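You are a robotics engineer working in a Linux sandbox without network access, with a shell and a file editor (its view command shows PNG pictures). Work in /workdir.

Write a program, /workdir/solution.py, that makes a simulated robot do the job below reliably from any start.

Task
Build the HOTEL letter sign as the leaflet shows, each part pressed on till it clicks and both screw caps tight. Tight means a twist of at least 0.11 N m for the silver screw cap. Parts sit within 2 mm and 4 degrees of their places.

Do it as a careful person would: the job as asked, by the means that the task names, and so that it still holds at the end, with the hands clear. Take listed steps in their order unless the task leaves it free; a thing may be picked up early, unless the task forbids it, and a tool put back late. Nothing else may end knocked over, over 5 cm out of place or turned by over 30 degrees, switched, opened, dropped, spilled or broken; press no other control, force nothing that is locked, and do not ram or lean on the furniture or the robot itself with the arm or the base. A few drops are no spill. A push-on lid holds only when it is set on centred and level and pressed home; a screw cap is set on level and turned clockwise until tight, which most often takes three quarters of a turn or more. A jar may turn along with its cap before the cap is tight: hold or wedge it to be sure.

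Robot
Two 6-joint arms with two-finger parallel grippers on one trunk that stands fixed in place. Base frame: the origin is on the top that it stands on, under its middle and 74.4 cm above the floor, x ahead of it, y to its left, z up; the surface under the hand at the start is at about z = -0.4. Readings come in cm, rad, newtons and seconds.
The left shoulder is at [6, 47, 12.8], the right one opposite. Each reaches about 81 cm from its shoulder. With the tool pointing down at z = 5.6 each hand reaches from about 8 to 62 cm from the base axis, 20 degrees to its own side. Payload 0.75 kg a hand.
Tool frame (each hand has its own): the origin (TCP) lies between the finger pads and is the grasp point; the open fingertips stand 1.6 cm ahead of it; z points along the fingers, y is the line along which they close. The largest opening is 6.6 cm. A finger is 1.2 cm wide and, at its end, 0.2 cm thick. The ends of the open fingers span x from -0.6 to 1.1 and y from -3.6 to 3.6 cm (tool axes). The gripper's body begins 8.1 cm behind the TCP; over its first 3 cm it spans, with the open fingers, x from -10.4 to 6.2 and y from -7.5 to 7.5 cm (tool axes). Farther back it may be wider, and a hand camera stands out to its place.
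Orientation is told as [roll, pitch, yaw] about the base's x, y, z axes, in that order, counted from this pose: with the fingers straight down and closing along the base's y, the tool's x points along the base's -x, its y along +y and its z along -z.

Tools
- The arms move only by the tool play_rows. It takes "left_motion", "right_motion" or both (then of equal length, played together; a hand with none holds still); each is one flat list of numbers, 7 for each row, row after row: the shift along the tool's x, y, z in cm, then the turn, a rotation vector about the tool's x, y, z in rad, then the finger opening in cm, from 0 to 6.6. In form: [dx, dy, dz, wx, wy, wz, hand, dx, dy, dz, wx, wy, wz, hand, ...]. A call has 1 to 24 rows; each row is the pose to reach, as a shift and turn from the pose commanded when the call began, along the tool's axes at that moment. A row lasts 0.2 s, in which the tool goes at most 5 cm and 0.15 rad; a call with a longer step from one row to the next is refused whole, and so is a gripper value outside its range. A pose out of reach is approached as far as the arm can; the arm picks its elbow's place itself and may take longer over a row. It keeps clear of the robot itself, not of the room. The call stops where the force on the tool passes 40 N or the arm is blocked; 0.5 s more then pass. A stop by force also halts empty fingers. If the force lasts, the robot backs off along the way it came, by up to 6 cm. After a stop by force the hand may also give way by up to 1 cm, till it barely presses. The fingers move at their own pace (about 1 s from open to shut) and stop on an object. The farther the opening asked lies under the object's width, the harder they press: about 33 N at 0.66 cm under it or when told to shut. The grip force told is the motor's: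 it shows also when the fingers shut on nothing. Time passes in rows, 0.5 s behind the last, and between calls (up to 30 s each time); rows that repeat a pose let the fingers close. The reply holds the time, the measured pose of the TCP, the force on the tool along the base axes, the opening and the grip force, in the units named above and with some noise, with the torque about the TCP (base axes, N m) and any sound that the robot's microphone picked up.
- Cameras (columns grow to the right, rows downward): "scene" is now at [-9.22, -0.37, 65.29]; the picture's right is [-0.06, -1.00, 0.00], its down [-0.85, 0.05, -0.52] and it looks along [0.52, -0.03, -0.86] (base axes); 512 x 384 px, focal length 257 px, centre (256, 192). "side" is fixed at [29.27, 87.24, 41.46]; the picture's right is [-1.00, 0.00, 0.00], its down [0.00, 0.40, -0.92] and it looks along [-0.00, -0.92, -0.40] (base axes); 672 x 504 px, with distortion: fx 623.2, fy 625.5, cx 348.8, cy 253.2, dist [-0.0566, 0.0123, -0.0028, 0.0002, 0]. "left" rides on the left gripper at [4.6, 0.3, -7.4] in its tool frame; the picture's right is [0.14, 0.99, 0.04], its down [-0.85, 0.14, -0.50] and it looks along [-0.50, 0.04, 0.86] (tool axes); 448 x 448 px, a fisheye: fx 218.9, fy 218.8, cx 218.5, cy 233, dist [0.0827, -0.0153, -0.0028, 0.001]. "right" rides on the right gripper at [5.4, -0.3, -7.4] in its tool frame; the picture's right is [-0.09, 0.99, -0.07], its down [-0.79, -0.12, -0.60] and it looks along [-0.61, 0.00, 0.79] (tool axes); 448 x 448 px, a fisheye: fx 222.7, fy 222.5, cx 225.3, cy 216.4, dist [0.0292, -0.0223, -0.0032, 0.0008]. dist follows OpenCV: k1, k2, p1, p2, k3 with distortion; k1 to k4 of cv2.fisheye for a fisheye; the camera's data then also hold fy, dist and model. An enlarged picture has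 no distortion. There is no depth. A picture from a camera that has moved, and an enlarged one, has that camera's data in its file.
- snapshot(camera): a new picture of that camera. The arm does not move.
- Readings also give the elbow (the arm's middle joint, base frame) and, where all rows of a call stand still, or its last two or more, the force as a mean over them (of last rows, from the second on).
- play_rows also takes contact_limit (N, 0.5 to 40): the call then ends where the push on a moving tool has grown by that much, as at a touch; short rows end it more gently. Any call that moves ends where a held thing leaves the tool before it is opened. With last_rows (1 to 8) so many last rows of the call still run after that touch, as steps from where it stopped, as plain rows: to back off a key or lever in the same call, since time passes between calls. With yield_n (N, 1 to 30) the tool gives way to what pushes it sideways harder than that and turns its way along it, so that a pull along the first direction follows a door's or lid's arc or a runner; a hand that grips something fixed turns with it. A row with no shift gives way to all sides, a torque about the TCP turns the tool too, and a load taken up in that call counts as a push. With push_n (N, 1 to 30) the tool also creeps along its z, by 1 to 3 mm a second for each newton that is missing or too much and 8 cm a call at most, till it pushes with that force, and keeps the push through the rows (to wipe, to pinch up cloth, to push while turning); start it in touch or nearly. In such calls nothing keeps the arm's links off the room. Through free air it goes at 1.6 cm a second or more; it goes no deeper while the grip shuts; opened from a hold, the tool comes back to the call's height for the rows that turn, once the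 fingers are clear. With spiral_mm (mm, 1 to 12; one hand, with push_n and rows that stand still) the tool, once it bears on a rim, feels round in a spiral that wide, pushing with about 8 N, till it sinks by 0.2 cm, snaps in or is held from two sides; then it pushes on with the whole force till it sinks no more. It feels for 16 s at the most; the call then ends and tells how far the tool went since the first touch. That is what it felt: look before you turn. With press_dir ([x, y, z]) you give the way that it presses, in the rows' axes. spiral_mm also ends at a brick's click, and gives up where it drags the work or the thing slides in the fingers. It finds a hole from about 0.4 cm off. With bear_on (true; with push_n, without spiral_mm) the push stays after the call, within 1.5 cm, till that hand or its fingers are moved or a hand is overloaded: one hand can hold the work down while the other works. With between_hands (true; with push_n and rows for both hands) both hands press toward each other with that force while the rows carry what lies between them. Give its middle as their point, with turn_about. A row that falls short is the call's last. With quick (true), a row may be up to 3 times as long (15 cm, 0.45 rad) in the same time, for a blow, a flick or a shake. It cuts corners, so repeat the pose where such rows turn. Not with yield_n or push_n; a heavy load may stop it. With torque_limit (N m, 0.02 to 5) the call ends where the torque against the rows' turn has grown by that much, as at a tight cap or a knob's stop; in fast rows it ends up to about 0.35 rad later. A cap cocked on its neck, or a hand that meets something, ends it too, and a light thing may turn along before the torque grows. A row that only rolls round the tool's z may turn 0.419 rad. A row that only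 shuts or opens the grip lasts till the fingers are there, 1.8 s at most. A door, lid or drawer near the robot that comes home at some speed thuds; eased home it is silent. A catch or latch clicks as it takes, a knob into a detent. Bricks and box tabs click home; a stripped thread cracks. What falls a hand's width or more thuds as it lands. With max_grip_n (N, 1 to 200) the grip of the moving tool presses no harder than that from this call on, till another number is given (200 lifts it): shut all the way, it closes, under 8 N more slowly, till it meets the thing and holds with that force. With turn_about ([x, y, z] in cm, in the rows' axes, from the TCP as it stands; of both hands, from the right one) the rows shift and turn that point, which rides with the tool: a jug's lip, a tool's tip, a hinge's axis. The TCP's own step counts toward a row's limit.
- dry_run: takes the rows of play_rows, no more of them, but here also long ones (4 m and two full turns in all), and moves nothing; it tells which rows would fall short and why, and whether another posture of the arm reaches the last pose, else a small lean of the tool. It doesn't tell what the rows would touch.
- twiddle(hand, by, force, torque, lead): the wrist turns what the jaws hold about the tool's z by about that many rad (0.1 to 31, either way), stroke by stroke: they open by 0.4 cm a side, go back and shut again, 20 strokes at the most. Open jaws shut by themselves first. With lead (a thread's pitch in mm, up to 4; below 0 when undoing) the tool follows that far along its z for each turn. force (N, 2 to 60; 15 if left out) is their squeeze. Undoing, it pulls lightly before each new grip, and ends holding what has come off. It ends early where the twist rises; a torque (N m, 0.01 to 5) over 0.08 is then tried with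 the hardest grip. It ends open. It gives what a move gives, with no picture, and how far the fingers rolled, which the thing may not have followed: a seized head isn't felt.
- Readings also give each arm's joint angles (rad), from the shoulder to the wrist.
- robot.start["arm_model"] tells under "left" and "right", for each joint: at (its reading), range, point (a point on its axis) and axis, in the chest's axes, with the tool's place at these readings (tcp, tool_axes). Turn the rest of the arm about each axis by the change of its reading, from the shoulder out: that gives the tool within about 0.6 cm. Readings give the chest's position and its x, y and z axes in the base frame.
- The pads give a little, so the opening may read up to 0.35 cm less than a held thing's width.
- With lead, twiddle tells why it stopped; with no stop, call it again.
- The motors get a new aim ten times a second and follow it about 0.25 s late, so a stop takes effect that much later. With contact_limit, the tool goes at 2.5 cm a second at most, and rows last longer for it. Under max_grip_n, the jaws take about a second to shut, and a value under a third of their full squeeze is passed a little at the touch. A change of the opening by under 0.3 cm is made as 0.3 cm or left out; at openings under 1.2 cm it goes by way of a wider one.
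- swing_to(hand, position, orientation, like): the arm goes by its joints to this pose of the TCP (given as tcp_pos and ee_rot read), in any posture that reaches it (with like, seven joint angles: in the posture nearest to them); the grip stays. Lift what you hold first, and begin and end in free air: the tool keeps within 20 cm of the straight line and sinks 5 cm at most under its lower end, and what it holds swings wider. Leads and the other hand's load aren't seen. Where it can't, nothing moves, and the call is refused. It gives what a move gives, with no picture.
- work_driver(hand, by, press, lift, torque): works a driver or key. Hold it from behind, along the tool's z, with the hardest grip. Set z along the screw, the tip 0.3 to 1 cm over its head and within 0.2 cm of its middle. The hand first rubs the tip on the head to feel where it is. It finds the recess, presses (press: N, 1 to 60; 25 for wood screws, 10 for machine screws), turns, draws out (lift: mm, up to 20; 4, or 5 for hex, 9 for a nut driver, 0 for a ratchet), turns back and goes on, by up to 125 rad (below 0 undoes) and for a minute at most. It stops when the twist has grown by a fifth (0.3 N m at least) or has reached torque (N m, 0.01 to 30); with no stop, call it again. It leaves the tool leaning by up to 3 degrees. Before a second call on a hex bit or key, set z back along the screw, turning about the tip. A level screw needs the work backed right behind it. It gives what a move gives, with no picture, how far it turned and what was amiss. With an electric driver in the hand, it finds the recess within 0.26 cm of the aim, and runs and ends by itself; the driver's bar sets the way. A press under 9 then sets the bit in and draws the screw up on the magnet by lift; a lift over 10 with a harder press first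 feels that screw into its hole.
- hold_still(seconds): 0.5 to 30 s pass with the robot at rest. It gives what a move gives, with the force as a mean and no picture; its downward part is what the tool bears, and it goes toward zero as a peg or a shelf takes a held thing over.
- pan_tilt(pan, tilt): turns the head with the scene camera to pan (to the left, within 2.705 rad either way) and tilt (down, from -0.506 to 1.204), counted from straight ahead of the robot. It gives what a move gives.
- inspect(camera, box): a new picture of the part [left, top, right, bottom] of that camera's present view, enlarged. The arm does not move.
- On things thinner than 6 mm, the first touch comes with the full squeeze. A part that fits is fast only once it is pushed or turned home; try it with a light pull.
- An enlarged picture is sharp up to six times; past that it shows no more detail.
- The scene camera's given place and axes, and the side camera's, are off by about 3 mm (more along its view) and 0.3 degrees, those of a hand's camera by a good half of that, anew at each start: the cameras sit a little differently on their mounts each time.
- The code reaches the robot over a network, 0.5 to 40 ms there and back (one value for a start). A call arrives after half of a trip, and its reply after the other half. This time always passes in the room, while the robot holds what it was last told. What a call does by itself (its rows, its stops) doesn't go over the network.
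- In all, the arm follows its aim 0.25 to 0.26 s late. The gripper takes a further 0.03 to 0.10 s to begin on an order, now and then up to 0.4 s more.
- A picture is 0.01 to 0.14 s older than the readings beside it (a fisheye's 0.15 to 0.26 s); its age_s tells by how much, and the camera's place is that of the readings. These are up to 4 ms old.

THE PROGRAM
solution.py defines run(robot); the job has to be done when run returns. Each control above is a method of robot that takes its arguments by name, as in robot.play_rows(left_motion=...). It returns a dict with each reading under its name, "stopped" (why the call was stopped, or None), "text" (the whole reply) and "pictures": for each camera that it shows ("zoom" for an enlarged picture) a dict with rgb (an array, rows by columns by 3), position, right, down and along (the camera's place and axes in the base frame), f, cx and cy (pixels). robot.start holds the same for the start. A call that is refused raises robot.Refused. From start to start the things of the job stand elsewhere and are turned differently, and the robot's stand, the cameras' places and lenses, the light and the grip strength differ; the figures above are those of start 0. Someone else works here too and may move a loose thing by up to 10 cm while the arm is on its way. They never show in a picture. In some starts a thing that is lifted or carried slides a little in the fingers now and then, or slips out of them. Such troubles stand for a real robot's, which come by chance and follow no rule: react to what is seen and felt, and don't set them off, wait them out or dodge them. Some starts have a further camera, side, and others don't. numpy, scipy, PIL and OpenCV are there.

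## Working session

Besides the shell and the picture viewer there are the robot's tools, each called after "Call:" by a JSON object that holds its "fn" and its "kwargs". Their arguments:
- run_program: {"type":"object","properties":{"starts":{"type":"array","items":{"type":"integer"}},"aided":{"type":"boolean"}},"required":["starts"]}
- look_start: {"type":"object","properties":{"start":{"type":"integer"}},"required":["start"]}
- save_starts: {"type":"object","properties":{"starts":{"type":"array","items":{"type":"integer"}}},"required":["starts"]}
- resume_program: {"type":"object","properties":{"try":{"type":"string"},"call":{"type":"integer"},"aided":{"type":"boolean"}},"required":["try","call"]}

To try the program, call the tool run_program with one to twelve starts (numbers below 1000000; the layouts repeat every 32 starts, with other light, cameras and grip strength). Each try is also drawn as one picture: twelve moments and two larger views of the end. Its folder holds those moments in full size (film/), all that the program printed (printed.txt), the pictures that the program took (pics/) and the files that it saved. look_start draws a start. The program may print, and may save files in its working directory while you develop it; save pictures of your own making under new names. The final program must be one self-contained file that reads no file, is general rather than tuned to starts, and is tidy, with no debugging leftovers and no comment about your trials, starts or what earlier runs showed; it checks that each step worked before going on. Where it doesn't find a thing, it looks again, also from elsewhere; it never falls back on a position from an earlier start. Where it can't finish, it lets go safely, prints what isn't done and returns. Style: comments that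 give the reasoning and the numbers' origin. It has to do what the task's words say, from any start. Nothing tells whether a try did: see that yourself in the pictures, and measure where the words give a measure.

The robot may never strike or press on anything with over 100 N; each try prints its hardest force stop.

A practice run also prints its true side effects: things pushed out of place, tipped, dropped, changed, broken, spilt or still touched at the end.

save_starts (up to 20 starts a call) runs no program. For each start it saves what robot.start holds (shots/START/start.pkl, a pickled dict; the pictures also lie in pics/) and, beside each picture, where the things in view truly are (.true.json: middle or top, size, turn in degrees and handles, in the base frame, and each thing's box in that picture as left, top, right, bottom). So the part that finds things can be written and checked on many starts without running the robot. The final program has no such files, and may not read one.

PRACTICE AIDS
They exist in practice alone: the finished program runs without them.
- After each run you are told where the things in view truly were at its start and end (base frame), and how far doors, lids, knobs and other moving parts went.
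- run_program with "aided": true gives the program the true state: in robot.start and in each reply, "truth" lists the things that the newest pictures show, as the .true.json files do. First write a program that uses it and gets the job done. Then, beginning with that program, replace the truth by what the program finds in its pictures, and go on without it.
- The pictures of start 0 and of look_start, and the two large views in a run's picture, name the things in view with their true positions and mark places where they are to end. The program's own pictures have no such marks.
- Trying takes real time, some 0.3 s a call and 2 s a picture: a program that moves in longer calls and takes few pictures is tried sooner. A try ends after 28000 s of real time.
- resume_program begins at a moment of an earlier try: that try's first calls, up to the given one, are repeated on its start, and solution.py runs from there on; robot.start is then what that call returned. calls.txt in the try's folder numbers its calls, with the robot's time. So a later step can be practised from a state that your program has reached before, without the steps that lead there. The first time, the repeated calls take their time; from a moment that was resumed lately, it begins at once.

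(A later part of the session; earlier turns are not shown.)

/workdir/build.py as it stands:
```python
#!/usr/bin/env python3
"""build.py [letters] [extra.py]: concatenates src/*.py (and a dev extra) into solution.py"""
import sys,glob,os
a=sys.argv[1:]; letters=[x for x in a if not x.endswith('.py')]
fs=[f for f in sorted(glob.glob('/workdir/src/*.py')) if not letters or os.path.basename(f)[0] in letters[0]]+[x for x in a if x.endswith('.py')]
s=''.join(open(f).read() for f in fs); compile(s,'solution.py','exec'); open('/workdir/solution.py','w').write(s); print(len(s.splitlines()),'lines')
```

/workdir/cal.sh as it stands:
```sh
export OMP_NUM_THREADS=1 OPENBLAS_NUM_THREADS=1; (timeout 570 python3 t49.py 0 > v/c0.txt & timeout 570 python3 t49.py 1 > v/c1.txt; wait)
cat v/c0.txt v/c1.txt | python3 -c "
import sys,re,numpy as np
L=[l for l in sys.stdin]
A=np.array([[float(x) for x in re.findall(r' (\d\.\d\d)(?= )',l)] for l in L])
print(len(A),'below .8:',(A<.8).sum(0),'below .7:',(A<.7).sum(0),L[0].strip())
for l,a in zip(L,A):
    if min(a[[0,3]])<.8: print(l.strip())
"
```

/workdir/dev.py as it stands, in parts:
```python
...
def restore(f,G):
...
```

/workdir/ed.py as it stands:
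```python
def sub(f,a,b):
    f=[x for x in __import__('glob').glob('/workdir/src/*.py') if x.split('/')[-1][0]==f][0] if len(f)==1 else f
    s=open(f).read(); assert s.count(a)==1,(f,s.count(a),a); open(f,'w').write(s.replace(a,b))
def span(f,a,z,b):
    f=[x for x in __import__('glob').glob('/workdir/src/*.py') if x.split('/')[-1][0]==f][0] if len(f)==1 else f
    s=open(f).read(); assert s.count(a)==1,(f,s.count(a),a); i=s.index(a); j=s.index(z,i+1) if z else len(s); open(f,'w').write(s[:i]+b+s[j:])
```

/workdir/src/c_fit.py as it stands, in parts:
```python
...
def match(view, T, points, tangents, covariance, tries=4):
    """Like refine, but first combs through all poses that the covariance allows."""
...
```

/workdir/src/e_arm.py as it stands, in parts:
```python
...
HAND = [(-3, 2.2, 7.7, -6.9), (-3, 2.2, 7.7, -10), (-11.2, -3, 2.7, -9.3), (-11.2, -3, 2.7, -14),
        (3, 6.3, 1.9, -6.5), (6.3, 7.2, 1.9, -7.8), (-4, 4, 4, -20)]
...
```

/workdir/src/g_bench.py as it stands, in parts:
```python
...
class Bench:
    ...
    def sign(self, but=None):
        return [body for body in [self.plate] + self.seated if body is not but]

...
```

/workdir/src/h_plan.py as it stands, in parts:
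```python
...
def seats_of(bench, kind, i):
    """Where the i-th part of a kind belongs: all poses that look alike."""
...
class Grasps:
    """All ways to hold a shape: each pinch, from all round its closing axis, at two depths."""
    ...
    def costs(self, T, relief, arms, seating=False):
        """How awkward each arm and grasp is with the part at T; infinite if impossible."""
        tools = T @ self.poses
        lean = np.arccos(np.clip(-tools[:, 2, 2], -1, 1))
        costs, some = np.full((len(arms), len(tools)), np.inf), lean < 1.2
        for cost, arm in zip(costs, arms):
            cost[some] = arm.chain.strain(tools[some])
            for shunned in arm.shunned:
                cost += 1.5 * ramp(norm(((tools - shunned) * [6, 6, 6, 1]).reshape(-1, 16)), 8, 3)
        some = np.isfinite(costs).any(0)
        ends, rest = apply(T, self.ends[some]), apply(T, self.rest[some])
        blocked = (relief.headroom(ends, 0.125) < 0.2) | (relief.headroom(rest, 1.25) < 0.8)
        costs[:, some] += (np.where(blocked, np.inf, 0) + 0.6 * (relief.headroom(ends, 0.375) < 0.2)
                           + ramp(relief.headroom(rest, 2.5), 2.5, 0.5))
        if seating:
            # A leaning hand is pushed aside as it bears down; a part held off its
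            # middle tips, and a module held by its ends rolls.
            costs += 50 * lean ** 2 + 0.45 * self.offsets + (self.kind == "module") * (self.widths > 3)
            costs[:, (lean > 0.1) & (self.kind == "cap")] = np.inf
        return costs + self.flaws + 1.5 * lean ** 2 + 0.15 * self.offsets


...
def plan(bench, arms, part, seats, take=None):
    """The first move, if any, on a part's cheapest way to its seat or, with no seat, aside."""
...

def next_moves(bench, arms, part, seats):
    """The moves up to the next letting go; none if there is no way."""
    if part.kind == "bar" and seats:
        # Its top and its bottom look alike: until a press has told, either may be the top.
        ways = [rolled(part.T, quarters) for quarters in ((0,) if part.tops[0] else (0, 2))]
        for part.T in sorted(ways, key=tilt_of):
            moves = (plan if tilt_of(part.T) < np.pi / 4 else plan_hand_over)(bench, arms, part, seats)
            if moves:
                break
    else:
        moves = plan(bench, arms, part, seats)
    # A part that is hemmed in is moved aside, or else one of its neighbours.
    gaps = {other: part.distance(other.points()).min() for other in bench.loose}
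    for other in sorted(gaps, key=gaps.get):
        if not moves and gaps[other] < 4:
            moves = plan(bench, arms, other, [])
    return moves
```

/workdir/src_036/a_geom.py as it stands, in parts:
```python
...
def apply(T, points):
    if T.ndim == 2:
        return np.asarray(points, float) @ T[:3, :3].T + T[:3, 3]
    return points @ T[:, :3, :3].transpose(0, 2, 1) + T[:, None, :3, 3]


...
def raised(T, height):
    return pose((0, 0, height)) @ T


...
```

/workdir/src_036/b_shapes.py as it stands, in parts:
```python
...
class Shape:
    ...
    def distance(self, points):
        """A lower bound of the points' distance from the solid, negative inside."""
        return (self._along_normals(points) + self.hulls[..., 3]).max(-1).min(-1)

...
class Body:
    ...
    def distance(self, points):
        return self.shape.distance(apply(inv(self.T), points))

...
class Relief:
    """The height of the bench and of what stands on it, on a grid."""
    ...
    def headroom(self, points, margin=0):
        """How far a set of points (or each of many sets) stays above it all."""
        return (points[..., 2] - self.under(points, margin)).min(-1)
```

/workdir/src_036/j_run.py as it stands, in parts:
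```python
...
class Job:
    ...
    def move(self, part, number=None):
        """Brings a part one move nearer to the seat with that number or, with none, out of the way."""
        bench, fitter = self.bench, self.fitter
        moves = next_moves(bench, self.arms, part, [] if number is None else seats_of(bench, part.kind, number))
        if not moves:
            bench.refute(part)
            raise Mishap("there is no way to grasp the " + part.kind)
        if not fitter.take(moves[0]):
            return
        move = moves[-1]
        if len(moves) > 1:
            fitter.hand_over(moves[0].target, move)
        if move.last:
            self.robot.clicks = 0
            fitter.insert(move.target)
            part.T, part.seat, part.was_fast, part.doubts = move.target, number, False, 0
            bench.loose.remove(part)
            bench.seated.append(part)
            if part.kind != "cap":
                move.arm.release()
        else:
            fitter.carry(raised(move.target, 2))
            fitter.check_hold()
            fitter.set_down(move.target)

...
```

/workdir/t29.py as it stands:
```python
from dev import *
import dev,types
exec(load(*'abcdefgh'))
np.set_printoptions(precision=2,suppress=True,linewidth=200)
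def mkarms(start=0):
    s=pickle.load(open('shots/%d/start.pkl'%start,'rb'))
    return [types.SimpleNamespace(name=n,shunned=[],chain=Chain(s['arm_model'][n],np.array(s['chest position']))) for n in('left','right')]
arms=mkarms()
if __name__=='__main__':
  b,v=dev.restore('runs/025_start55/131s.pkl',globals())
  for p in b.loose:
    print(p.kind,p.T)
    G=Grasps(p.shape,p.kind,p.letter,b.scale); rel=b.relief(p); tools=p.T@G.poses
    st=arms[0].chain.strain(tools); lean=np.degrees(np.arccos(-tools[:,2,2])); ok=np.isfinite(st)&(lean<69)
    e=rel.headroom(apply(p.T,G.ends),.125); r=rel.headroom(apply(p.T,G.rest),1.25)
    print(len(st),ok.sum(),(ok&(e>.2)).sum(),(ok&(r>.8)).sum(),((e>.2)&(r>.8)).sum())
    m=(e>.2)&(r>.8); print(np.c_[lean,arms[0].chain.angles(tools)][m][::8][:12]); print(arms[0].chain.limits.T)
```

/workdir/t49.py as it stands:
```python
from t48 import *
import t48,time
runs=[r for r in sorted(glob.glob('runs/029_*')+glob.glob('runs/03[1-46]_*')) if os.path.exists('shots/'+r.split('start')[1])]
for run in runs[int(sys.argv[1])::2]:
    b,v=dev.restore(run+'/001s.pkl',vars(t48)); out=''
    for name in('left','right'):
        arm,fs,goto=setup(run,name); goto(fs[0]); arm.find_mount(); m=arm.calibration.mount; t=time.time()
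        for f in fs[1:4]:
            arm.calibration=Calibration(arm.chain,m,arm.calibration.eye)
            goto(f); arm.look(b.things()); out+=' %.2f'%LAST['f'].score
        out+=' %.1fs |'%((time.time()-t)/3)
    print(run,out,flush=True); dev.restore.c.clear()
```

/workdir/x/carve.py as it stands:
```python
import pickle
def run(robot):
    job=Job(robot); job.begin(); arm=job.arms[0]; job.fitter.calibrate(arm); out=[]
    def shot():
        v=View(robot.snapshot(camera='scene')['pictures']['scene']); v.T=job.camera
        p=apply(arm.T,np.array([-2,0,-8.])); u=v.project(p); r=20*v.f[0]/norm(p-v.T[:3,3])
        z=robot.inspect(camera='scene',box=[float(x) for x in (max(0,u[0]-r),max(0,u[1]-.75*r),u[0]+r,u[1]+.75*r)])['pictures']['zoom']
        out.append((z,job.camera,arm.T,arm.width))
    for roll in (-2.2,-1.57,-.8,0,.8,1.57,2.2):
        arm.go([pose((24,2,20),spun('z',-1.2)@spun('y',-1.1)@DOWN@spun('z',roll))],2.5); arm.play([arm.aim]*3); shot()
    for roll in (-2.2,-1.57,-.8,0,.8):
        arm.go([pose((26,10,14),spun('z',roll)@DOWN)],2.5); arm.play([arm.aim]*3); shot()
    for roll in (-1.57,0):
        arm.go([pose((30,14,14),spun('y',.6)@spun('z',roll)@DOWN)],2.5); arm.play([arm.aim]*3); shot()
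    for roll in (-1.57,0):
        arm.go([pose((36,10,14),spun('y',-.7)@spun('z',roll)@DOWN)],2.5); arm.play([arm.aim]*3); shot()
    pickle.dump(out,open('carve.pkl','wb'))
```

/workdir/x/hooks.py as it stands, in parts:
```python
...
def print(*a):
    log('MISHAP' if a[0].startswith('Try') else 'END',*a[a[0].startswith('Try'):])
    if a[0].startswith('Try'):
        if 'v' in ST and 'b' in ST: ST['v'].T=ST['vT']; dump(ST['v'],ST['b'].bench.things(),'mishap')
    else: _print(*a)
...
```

```bash
cd /workdir && python3 - <<'EOF'
from ed import *
span('h','    # A part that is hemmed in is moved aside',None,'''    if not moves:
        # A part that is hemmed in is moved aside, or else what is in the way.
        for other in dict.fromkeys([part, *in_the_way(bench, arms, part)]):
            moves = moves or plan(bench, arms, other, [])
    return moves
''')
sub('h','''def next_moves(''','''def in_the_way(bench, arms, part):
    """The loose parts that the hand would come near in taking a part, by the easiest grasp first."""
    grasps = Grasps(part.shape, part.kind, part.letter, bench.scale)
    costs = grasps.costs(part.T, Relief(bench.floor, bench.sign()), arms).min(0)
    for g in np.argsort(costs)[:np.isfinite(costs).sum()]:
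        hand = apply(part.T, np.vstack([grasps.ends[g], grasps.rest[g]]))
        gaps = {other: other.distance(hand).min() for other in bench.loose}
        yield from (other for other in sorted(gaps, key=gaps.get) if gaps[other] < 1.5)


def next_moves(''')
sub('h','relief.headroom(rest, 1.25) < 0.8','relief.headroom(rest, 1.25) < 0.6')
EOF
cat > t55.py <<'EOF'
from t29 import *
import t29,sys
for f,kind in(('041_start130/040s','module'),('041_start138/080s','block')):
    b,v=dev.restore('runs/%s.pkl'%f,vars(t29))
    p=[p for p in b.loose if p.kind==kind][0]
    for dz in(0,-.1):
        p.T=raised(p.T,dz)
        for m in next_moves(b,arms,p,seats_of(b,kind,2)): print(m.part.kind,m.part.letter,m.arm.name,m.width,m.target[:3,3],m.cost)
EOF
python3 t55.py; ./lg 041_start149 | sed -n '/^ 101/,/^ 2[0-9][0-9]/p' | cut -c1-170; ./seg 041_start149 630 760 | cut -c1-170
```

```text
module  left 1.2511705069569692 [28.44  5.22  2.07] 10.195479602790975
block O right 5.190040621451131 [ 31.43 -31.86   1.98] 0.15537294918995972
block T left 1.761965429658661 [41.45 -6.52  1.5 ] 6.075703300354636
block T left 1.761965429658661 [41.45 -6.52  1.5 ] 6.082453257237907
 101 MOVE module left [34.97 25.75 1.11] -> [26.06 9.78 1.71] seat lean 0 0 w 1.15 cost .2 wall 254
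 110 #13 look .87/615 [-.01 .03 .05] part .88 [-.02 -.02 -0 0 0 0] [1 0 0 -.52]
 119 #14 look .86/505 [.04 -0 -.04] took True .82 w 1.02 miss [-.01 -.01 .04]
 122 #15 look .93/382 [.04 .01 -.02] hold .89 [.05 0 -.09 -0 -.01 -0] w 1.02
 127 #16 look .97/356 [.02 -.04 -.07] hold .92 [-.02 0 .04 -.01 -0 -0] w 1.02
 133 lower [-.06 .03 .49 0 0 0] [-.03 .02 .17 0 -0 -0] [-1.1 1.8 9]
 138 #17 look .94/383 [-.03 .01 -.01] STANDS .54 [-.09 -.03 .01 0 -.01 -0]
 138 MISHAP the part isn't in its seat
 145 #18 SURVEY missing [] scale .955 [25.22 -6.91 1.49]
 153 #19 look .89/426 [.02 .04 -0] STANDS .53 [-.1 .03 .05 -.01 -.01 -0]
 153 MISHAP the part isn't in its seat
 160 #20 SURVEY missing [] scale .955 [25.23 -6.91 1.48]
 160 MISHAP the part has to come out again
 160 #21 SURVEY missing [] scale .955 [25.22 -6.92 1.48]
 160 MOVE module right [46.16 -4.91 1.11] -> [26.72 -12.56 1.69] seat lean 0 0 w 1.15 cost 2.2 wall 359
 176 #22 look .91/979 [-.04 .09 .26] part .89 [-.08 .05 -0 -0 -0 -.01] [1 0 0 -1]
 188 #23 look .90/611 [0 -.02 -.27] took None .88 w .00 miss [.15 .16 .83]
 188 MISHAP the fingers didn't get the part
 195 #24 SURVEY missing [] scale .955 [25.22 -6.91 1.49]
 195 MOVE module left [26.11 9.97 1.84] -> [37.06 6.46 1.02] stage lean 20 20 w 3.82 cost .4 wall 393
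 207 #25 look .87/1025 [-.07 .07 -.03] part .94 [-.03 -.04 .02 .12 -.01 -0] [1 0 0 -1]
 640 #73 look .90/457 [.12 -.01 -.01] took True .93 w 4.66 miss [-.09 -.05 .28]
 643 #74 look .87/618 [.01 -.04 -.04] hold .99 [.12 -.01 -.28 0 0 -0] w 4.66
 646 #75 look .89/443 [-.02 -.01 -.05] hold 1.00 [-0 -0 -0 -0 -0 0] w 4.66
 651 lower [.03 .02 1.04 0 -0 0] [.02 -.06 .11 -.01 -.01 0] [-.9 -.6 1.5]
 655 #76 look .88/681 [.01 -.02 .02] STANDS .98 [.03 -.05 .1 0 -0 0]
 660 lower [-2.9 -4.5 11.7]
 661 HEARD snap pop None [-3.3 -.2 21.2]
 661 MISHAP a fitted part has come loose
 663 HEARD snap None [-2.9 -4.1 24.6]
 668 #77 SURVEY missing [] scale .955 [25.17 -6.87 1.49]
 668 MOVE block L left [36.76 11.64 1.52] -> [12.73 -1.87 .69] stage lean 0 0 w 1.81 cost 4.6 wall 994
 676 #78 look .90/427 [-.02 .07 -.01] part .97 [.02 .04 -0 -0 0 -0] 
 685 #79 look .91/258 [-.02 -0 -.05] took True .94 w 1.70 miss [-.1 .05 .14]
 689 #80 look .94/377 [.03 .06 -.07] hold .79/0.79 [.02 .02 .02 -0 .01 -0] w 1.70
 694 lower [-.3 4.6 5.7]
 697 MOVE block L right [12.74 -1.82 .69] -> [26.96 -21.73 2.54] seat lean 0 0 w 1.81 cost 1.5 wall 1024
 707 #81 look .95/758 [.11 -.11 0] part .96 [-.04 -.13 .02 0 0 -0] 
 714 #82 look .90/556 [.03 .06 .1] took True .98 w 1.70 miss [-0 -.03 -.08]
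 719 #83 look .91/576 [.03 -.05 -.01] hold .98 [.03 -.01 -.01 -0 .01 0] w 1.70
 722 #84 look .87/539 [.03 .01 -.06] hold .93 [.01 0 -0 0 -0 -0] w 1.70
 727 lower [.05 .03 1.01 0 -0 0] [.03 -.09 .28 -.01 -.01 -0] [1.1 1.9 1.6]
 732 #85 look .95/533 [.05 .01 .06] STANDS .97 [.04 -.02 .15 0 0 0]
 737 lower [-3 -2.9 12.2]
 738 push 18 [26.47 -21.5 3.77] [-1.4 1.6 18.8]
 740 HEARD snap None [-2.7 -.1 22.3]
 740 push 24 [26.43 -21.53 3.72] [-2.7 -.1 22.3]
 741 HEARD pop None [-.7 -1.3 -.7]
 741 MISHAP a fitted part has come loose
 742 HEARD snap None [-1.7 -2.2 -.7]
 748 #86 SURVEY missing [] scale .955 [25.18 -6.88 1.5]
 748 MOVE face O right [37.79 -15.17 .94] -> [26.26 .63 4.08] seat lean 0 0 w 5.35 cost .2 wall 1087
 756 #87 look .83/390 [-.01 -.02 -.04] part .98 [.01 -.04 .01 0 0 .01] 
```

```bash
cd /workdir && ./seg 041_start131 180 300 | cut -c1-170; ./seg 041_start132 170 300 | cut -c1-170;  ./seg 041_start131 1080 1125 | cut -c1-170; ./crop 041_start149 17 19 22 23
```

```text
 180 lower [-1.7 3.3 9.7]
 181 HEARD snap None [-3.1 -1.2 19.2]
 181 push 18 [29.12 9.74 2.5] [-3.1 -1.2 19.2]
 182 push 0 [28.92 9.82 2.52] [-1.3 1.8 -.4]
 183 MOVE module left [50.86 13.46 1.12] -> [29.33 17.13 1.7] seat lean 10 10 w 1.13 cost 3.6 wall 361
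 190 #20 look .84/1092 [-.07 .02 .1] part .86 [-.02 -.05 -0 -0 -0 -0] [1 -1 0 0]
 201 #21 look .84/700 [-.01 0 -0] took True .79 w 1.02 miss [-.1 .02 -.43]
 206 #22 look .92/322 [.09 .14 .04] hold .85/0.84 [.01 -.01 -.09 -.02 -.03 -.01] w 1.02
 209 #23 look .88/259 [-.03 .02 -.08] hold .83/0.82 [-.06 .02 .12 -0 -.04 .01] w 1.02
 218 lower [-.1 -.14 .55 -0 0 -0] [-.05 -.09 .39 -.01 0 0] [-1.8 2.6 9.1]
 222 push 0 [.02 -.22 .41 -.02 .01 -0] [30.15 17.08 1.72] [-3.4 4.5 12.3]
 225 #24 look .89/264 [.02 .03 -.02] hold .78/0.77 [-.02 -0 .05 .02 -.02 -.01] w 1.02
 230 lower [.04 .03 .58 0 0 -0] [-.02 -.03 .36 -0 .01 -0] [.7 1 9.6]
 234 push 0 [-.01 -.11 .4 -.02 .01 -0] [30.24 17.1 1.75] [-1.2 2.4 12.8]
 237 #25 look .89/272 [.02 .03 .01] hold .87 [.03 -.03 -.04 .02 .03 -.01] w 1.02
 242 lower [.03 .08 .45 .01 -0 0] [-0 .03 .38 -.01 0 .01] [-1 1.7 9.6]
 246 push 0 [-.01 -.12 .39 -.02 .01 -0] [30.26 17.11 1.72] [-4.6 4.2 13.2]
 249 #26 look .92/273 [-.01 .04 -.03] hold .87 [.02 -.01 -.04 0 -0 .01] w 1.02
 256 lower [.01 -.02 .62 -.01 0 0] [-.01 .06 .43 -.01 0 0] [-2.2 3.6 12.7]
 260 push 0 [-.01 .08 .46 -.02 .01 -0] [30.47 17.12 1.74] [-4.2 6.2 15.3]
 260 MISHAP the part doesn't go in
 271 lower [-15.52 -5.43 -.37 -0 -0 -2.01] [-15.66 -5.45 -.62 -.02 -0 -2.01] [-1.8 -.8 16.4]
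 277 #27 SURVEY missing [] scale .944 [27.38 .62 1.5]
 277 MOVE module left [24.52 33.02 1.12] -> [29.28 17.04 1.7] seat lean 0 0 w 1.13 cost .2 wall 523
 286 #28 look .83/633 [-.19 .1 -.02] part .86 [-.11 -.04 -0 0 -0 -0] [1 -1 0 0]
 294 #29 look .81/293 [.01 .01 -.01] took True .80 w 1.02 miss [-.01 -.03 -.07]
 297 #30 look .83/228 [.16 .08 .02] hold .79/0.79 [.02 -.02 0 -.01 .04 -.01] w 1.02
 170 #20 look .96/376 [0 -0 .06] STANDS .94 [.04 .06 .06 .01 0 .01]
 175 lower [-2.7 2.5 10.3]
 177 HEARD snap None [.2 -1.7 17.2]
 177 push 18 [30.33 4.4 2.47] [.2 -1.7 17.2]
 178 push 0 [30.22 4.43 2.47] [-1.4 2.9 -.2]
 179 MOVE module left [50.89 4.16 1.12] -> [14.4 -7.98 .31] stage lean 30 30 w 1.12 cost 4.2 wall 372
 184 #21 look .95/594 [-.03 .01 .09] part .87 [-.06 -.01 -0 0 -0 -0] [1 0 0 -1]
 190 #22 look .92/369 [-.05 -.01 .01] took None .10 w 3.09 miss [-.77 .62 1.42]
 190 MISHAP the part has just been moved
 198 #23 SURVEY missing [] scale .936 [29.82 -4.76 1.49]
 198 MOVE module left [46.38 9.79 1.12] -> [15.14 1.55 .31] stage lean 10 10 w 1.12 cost 3.2 wall 401
 210 #24 look .91/520 [.02 .03 .07] part .90 [-.02 -.03 -0 0 -0 -.02] [1 0 0 -1]
 217 #25 look .94/326 [.03 -.03 0] took True .91 w .99 miss [.1 .09 -.1]
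 221 #26 look .87/400 [.02 0 -.04] hold .81/0.80 [-.06 .03 -.05 0 .01 .01] w .99
 226 lower [.3 1.4 8]
 228 MOVE module right [15.08 1.52 .31] -> [32.39 -17.44 1.69] seat lean 0 0 w 1.12 cost .1 wall 430
 239 #27 look .86/546 [.17 .04 .06] part .95 [-.04 .03 .02 -0 -0 0] [1 0 0 -1]
 249 #28 look .90/479 [.01 .04 -.15] took True .87 w .99 miss [-.12 0 -.04]
 253 #29 look .86/472 [.08 -.07 -.07] hold .89 [.01 -.01 -.09 -0 -.05 -0] w .99
 256 #30 look .96/395 [.05 -.01 -.03] hold .95 [-.02 -.01 .15 .01 .05 0] w .99
 260 lower [-.08 -.05 .56 -0 -0 -0] [-.16 .01 .53 -0 -0 0] [-3.7 -5 16.9]
 265 push 0 [.08 .16 .15 -.01 -0 -.02] [32.58 -17.48 1.96] [-1.6 -1.9 9]
 269 #31 look .88/448 [-.05 0 0] STANDS .85 [.02 .06 .1 -.01 0 -.01]
 274 lower [-.9 -2 11.6]
 276 push 18 [32.47 -17.31 2.75] [2.5 2.5 16.9]
 277 push 24 [32.47 -17.31 2.74] [1.5 3.4 21.4]
 278 push 29 [32.46 -17.31 2.73] [2.6 3.3 32.2]
 280 push 33 [32.46 -17.32 2.72] [2.3 4.6 32.7]
 281 push 0 [32.41 -17.37 2.78] [-1.5 -1.5 -1.5]
 283 #32 look .86/480 [.08 -0 -.01] STANDS .87 [0 .05 .2 -0 0 .01]
 288 lower [-3.1 -4.3 15]
 289 push 18 [32.46 -17.4 2.74] [1 2.4 15.7]
 291 push 24 [32.45 -17.4 2.73] [2.5 2.5 22.8]
 292 push 29 [32.45 -17.4 2.72] [2.4 4.2 30.7]
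 293 push 33 [32.44 -17.41 2.73] [2 3.5 32.3]
 295 push 36 [32.44 -17.41 2.72] [1.8 2.5 38.8]
 296 push 0 [32.45 -17.42 2.78] [.1 -.7 1.8]
 297 MISHAP the part has to come out again
1080 #121 look .84/594 [.01 -.11 -.13] hold .88 [-.01 0 -0 -0 -0 0] w 1.02
1089 lower [-.44 -.6 .7 -.02 .13 0] [-.46 -.7 .28 -.03 .13 0] [-2.2 6 8]
1091 push 3 [.11 -.87 .04 -.05 .11 0] [22.76 -.46 1.63] [4.9 .5 5.3]
1092 push 1 [.12 -.87 .04 -.05 .1 .01] [22.76 -.46 1.63] [4.8 -.1 9.9]
1094 push 1 [.12 -.62 -.01 -.03 .1 .01] [22.75 -.72 1.61] [1.9 2.9 8]
1095 push 1 [.12 -.41 -.02 -.02 .1 .01] [22.74 -.92 1.63] [3 2.2 7.5]
1097 push 1 [.13 -.17 -.04 -.01 .1 .01] [22.73 -1.16 1.62] [1.9 3.7 5]
1098 push 1 [.12 .28 -.06 .01 .1 .01] [22.71 -1.62 1.64] [3.6 3 6.9]
1100 push 1 [.09 .49 -.06 .02 .1 .01] [22.74 -1.83 1.66] [3.3 2.8 4.8]
1101 push 1 [.09 .51 -.04 .02 .1 .01] [22.73 -1.85 1.69] [3.2 8.2 6]
1104 lower [.09 .53 -.01 .02 .1 .01] [.07 .53 -.09 .01 .1 .01] [-.4 6.1 8.9]
1108 #122 look .86/608 [-.03 .12 -.01] STANDS .95 [.02 -.01 .37 -.03 0 0]
1108 MISHAP the part isn't in its seat
1116 #123 SURVEY missing [] scale .944 [27.35 .69 1.51]
1122 #124 look .94/905 [-.08 .08 .02] STANDS .91 [0 -.01 .04 .01 -.01 0]
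```

View /workdir/v/a.png

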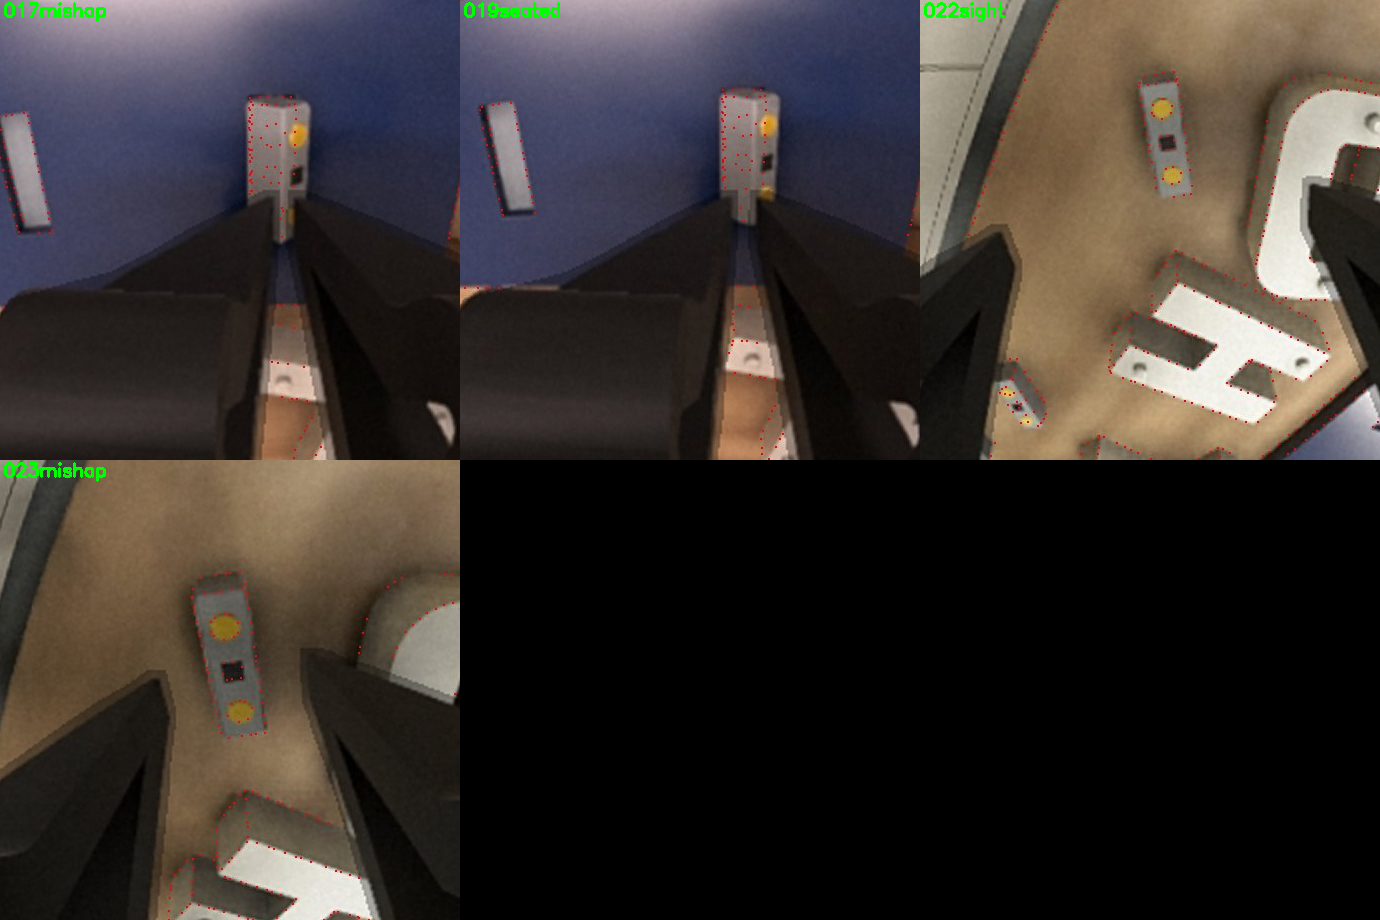

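```bash
cd /workdir
./build.py x/hooks.py && python3 -c "import solution"
```

```text
2368 lines
```

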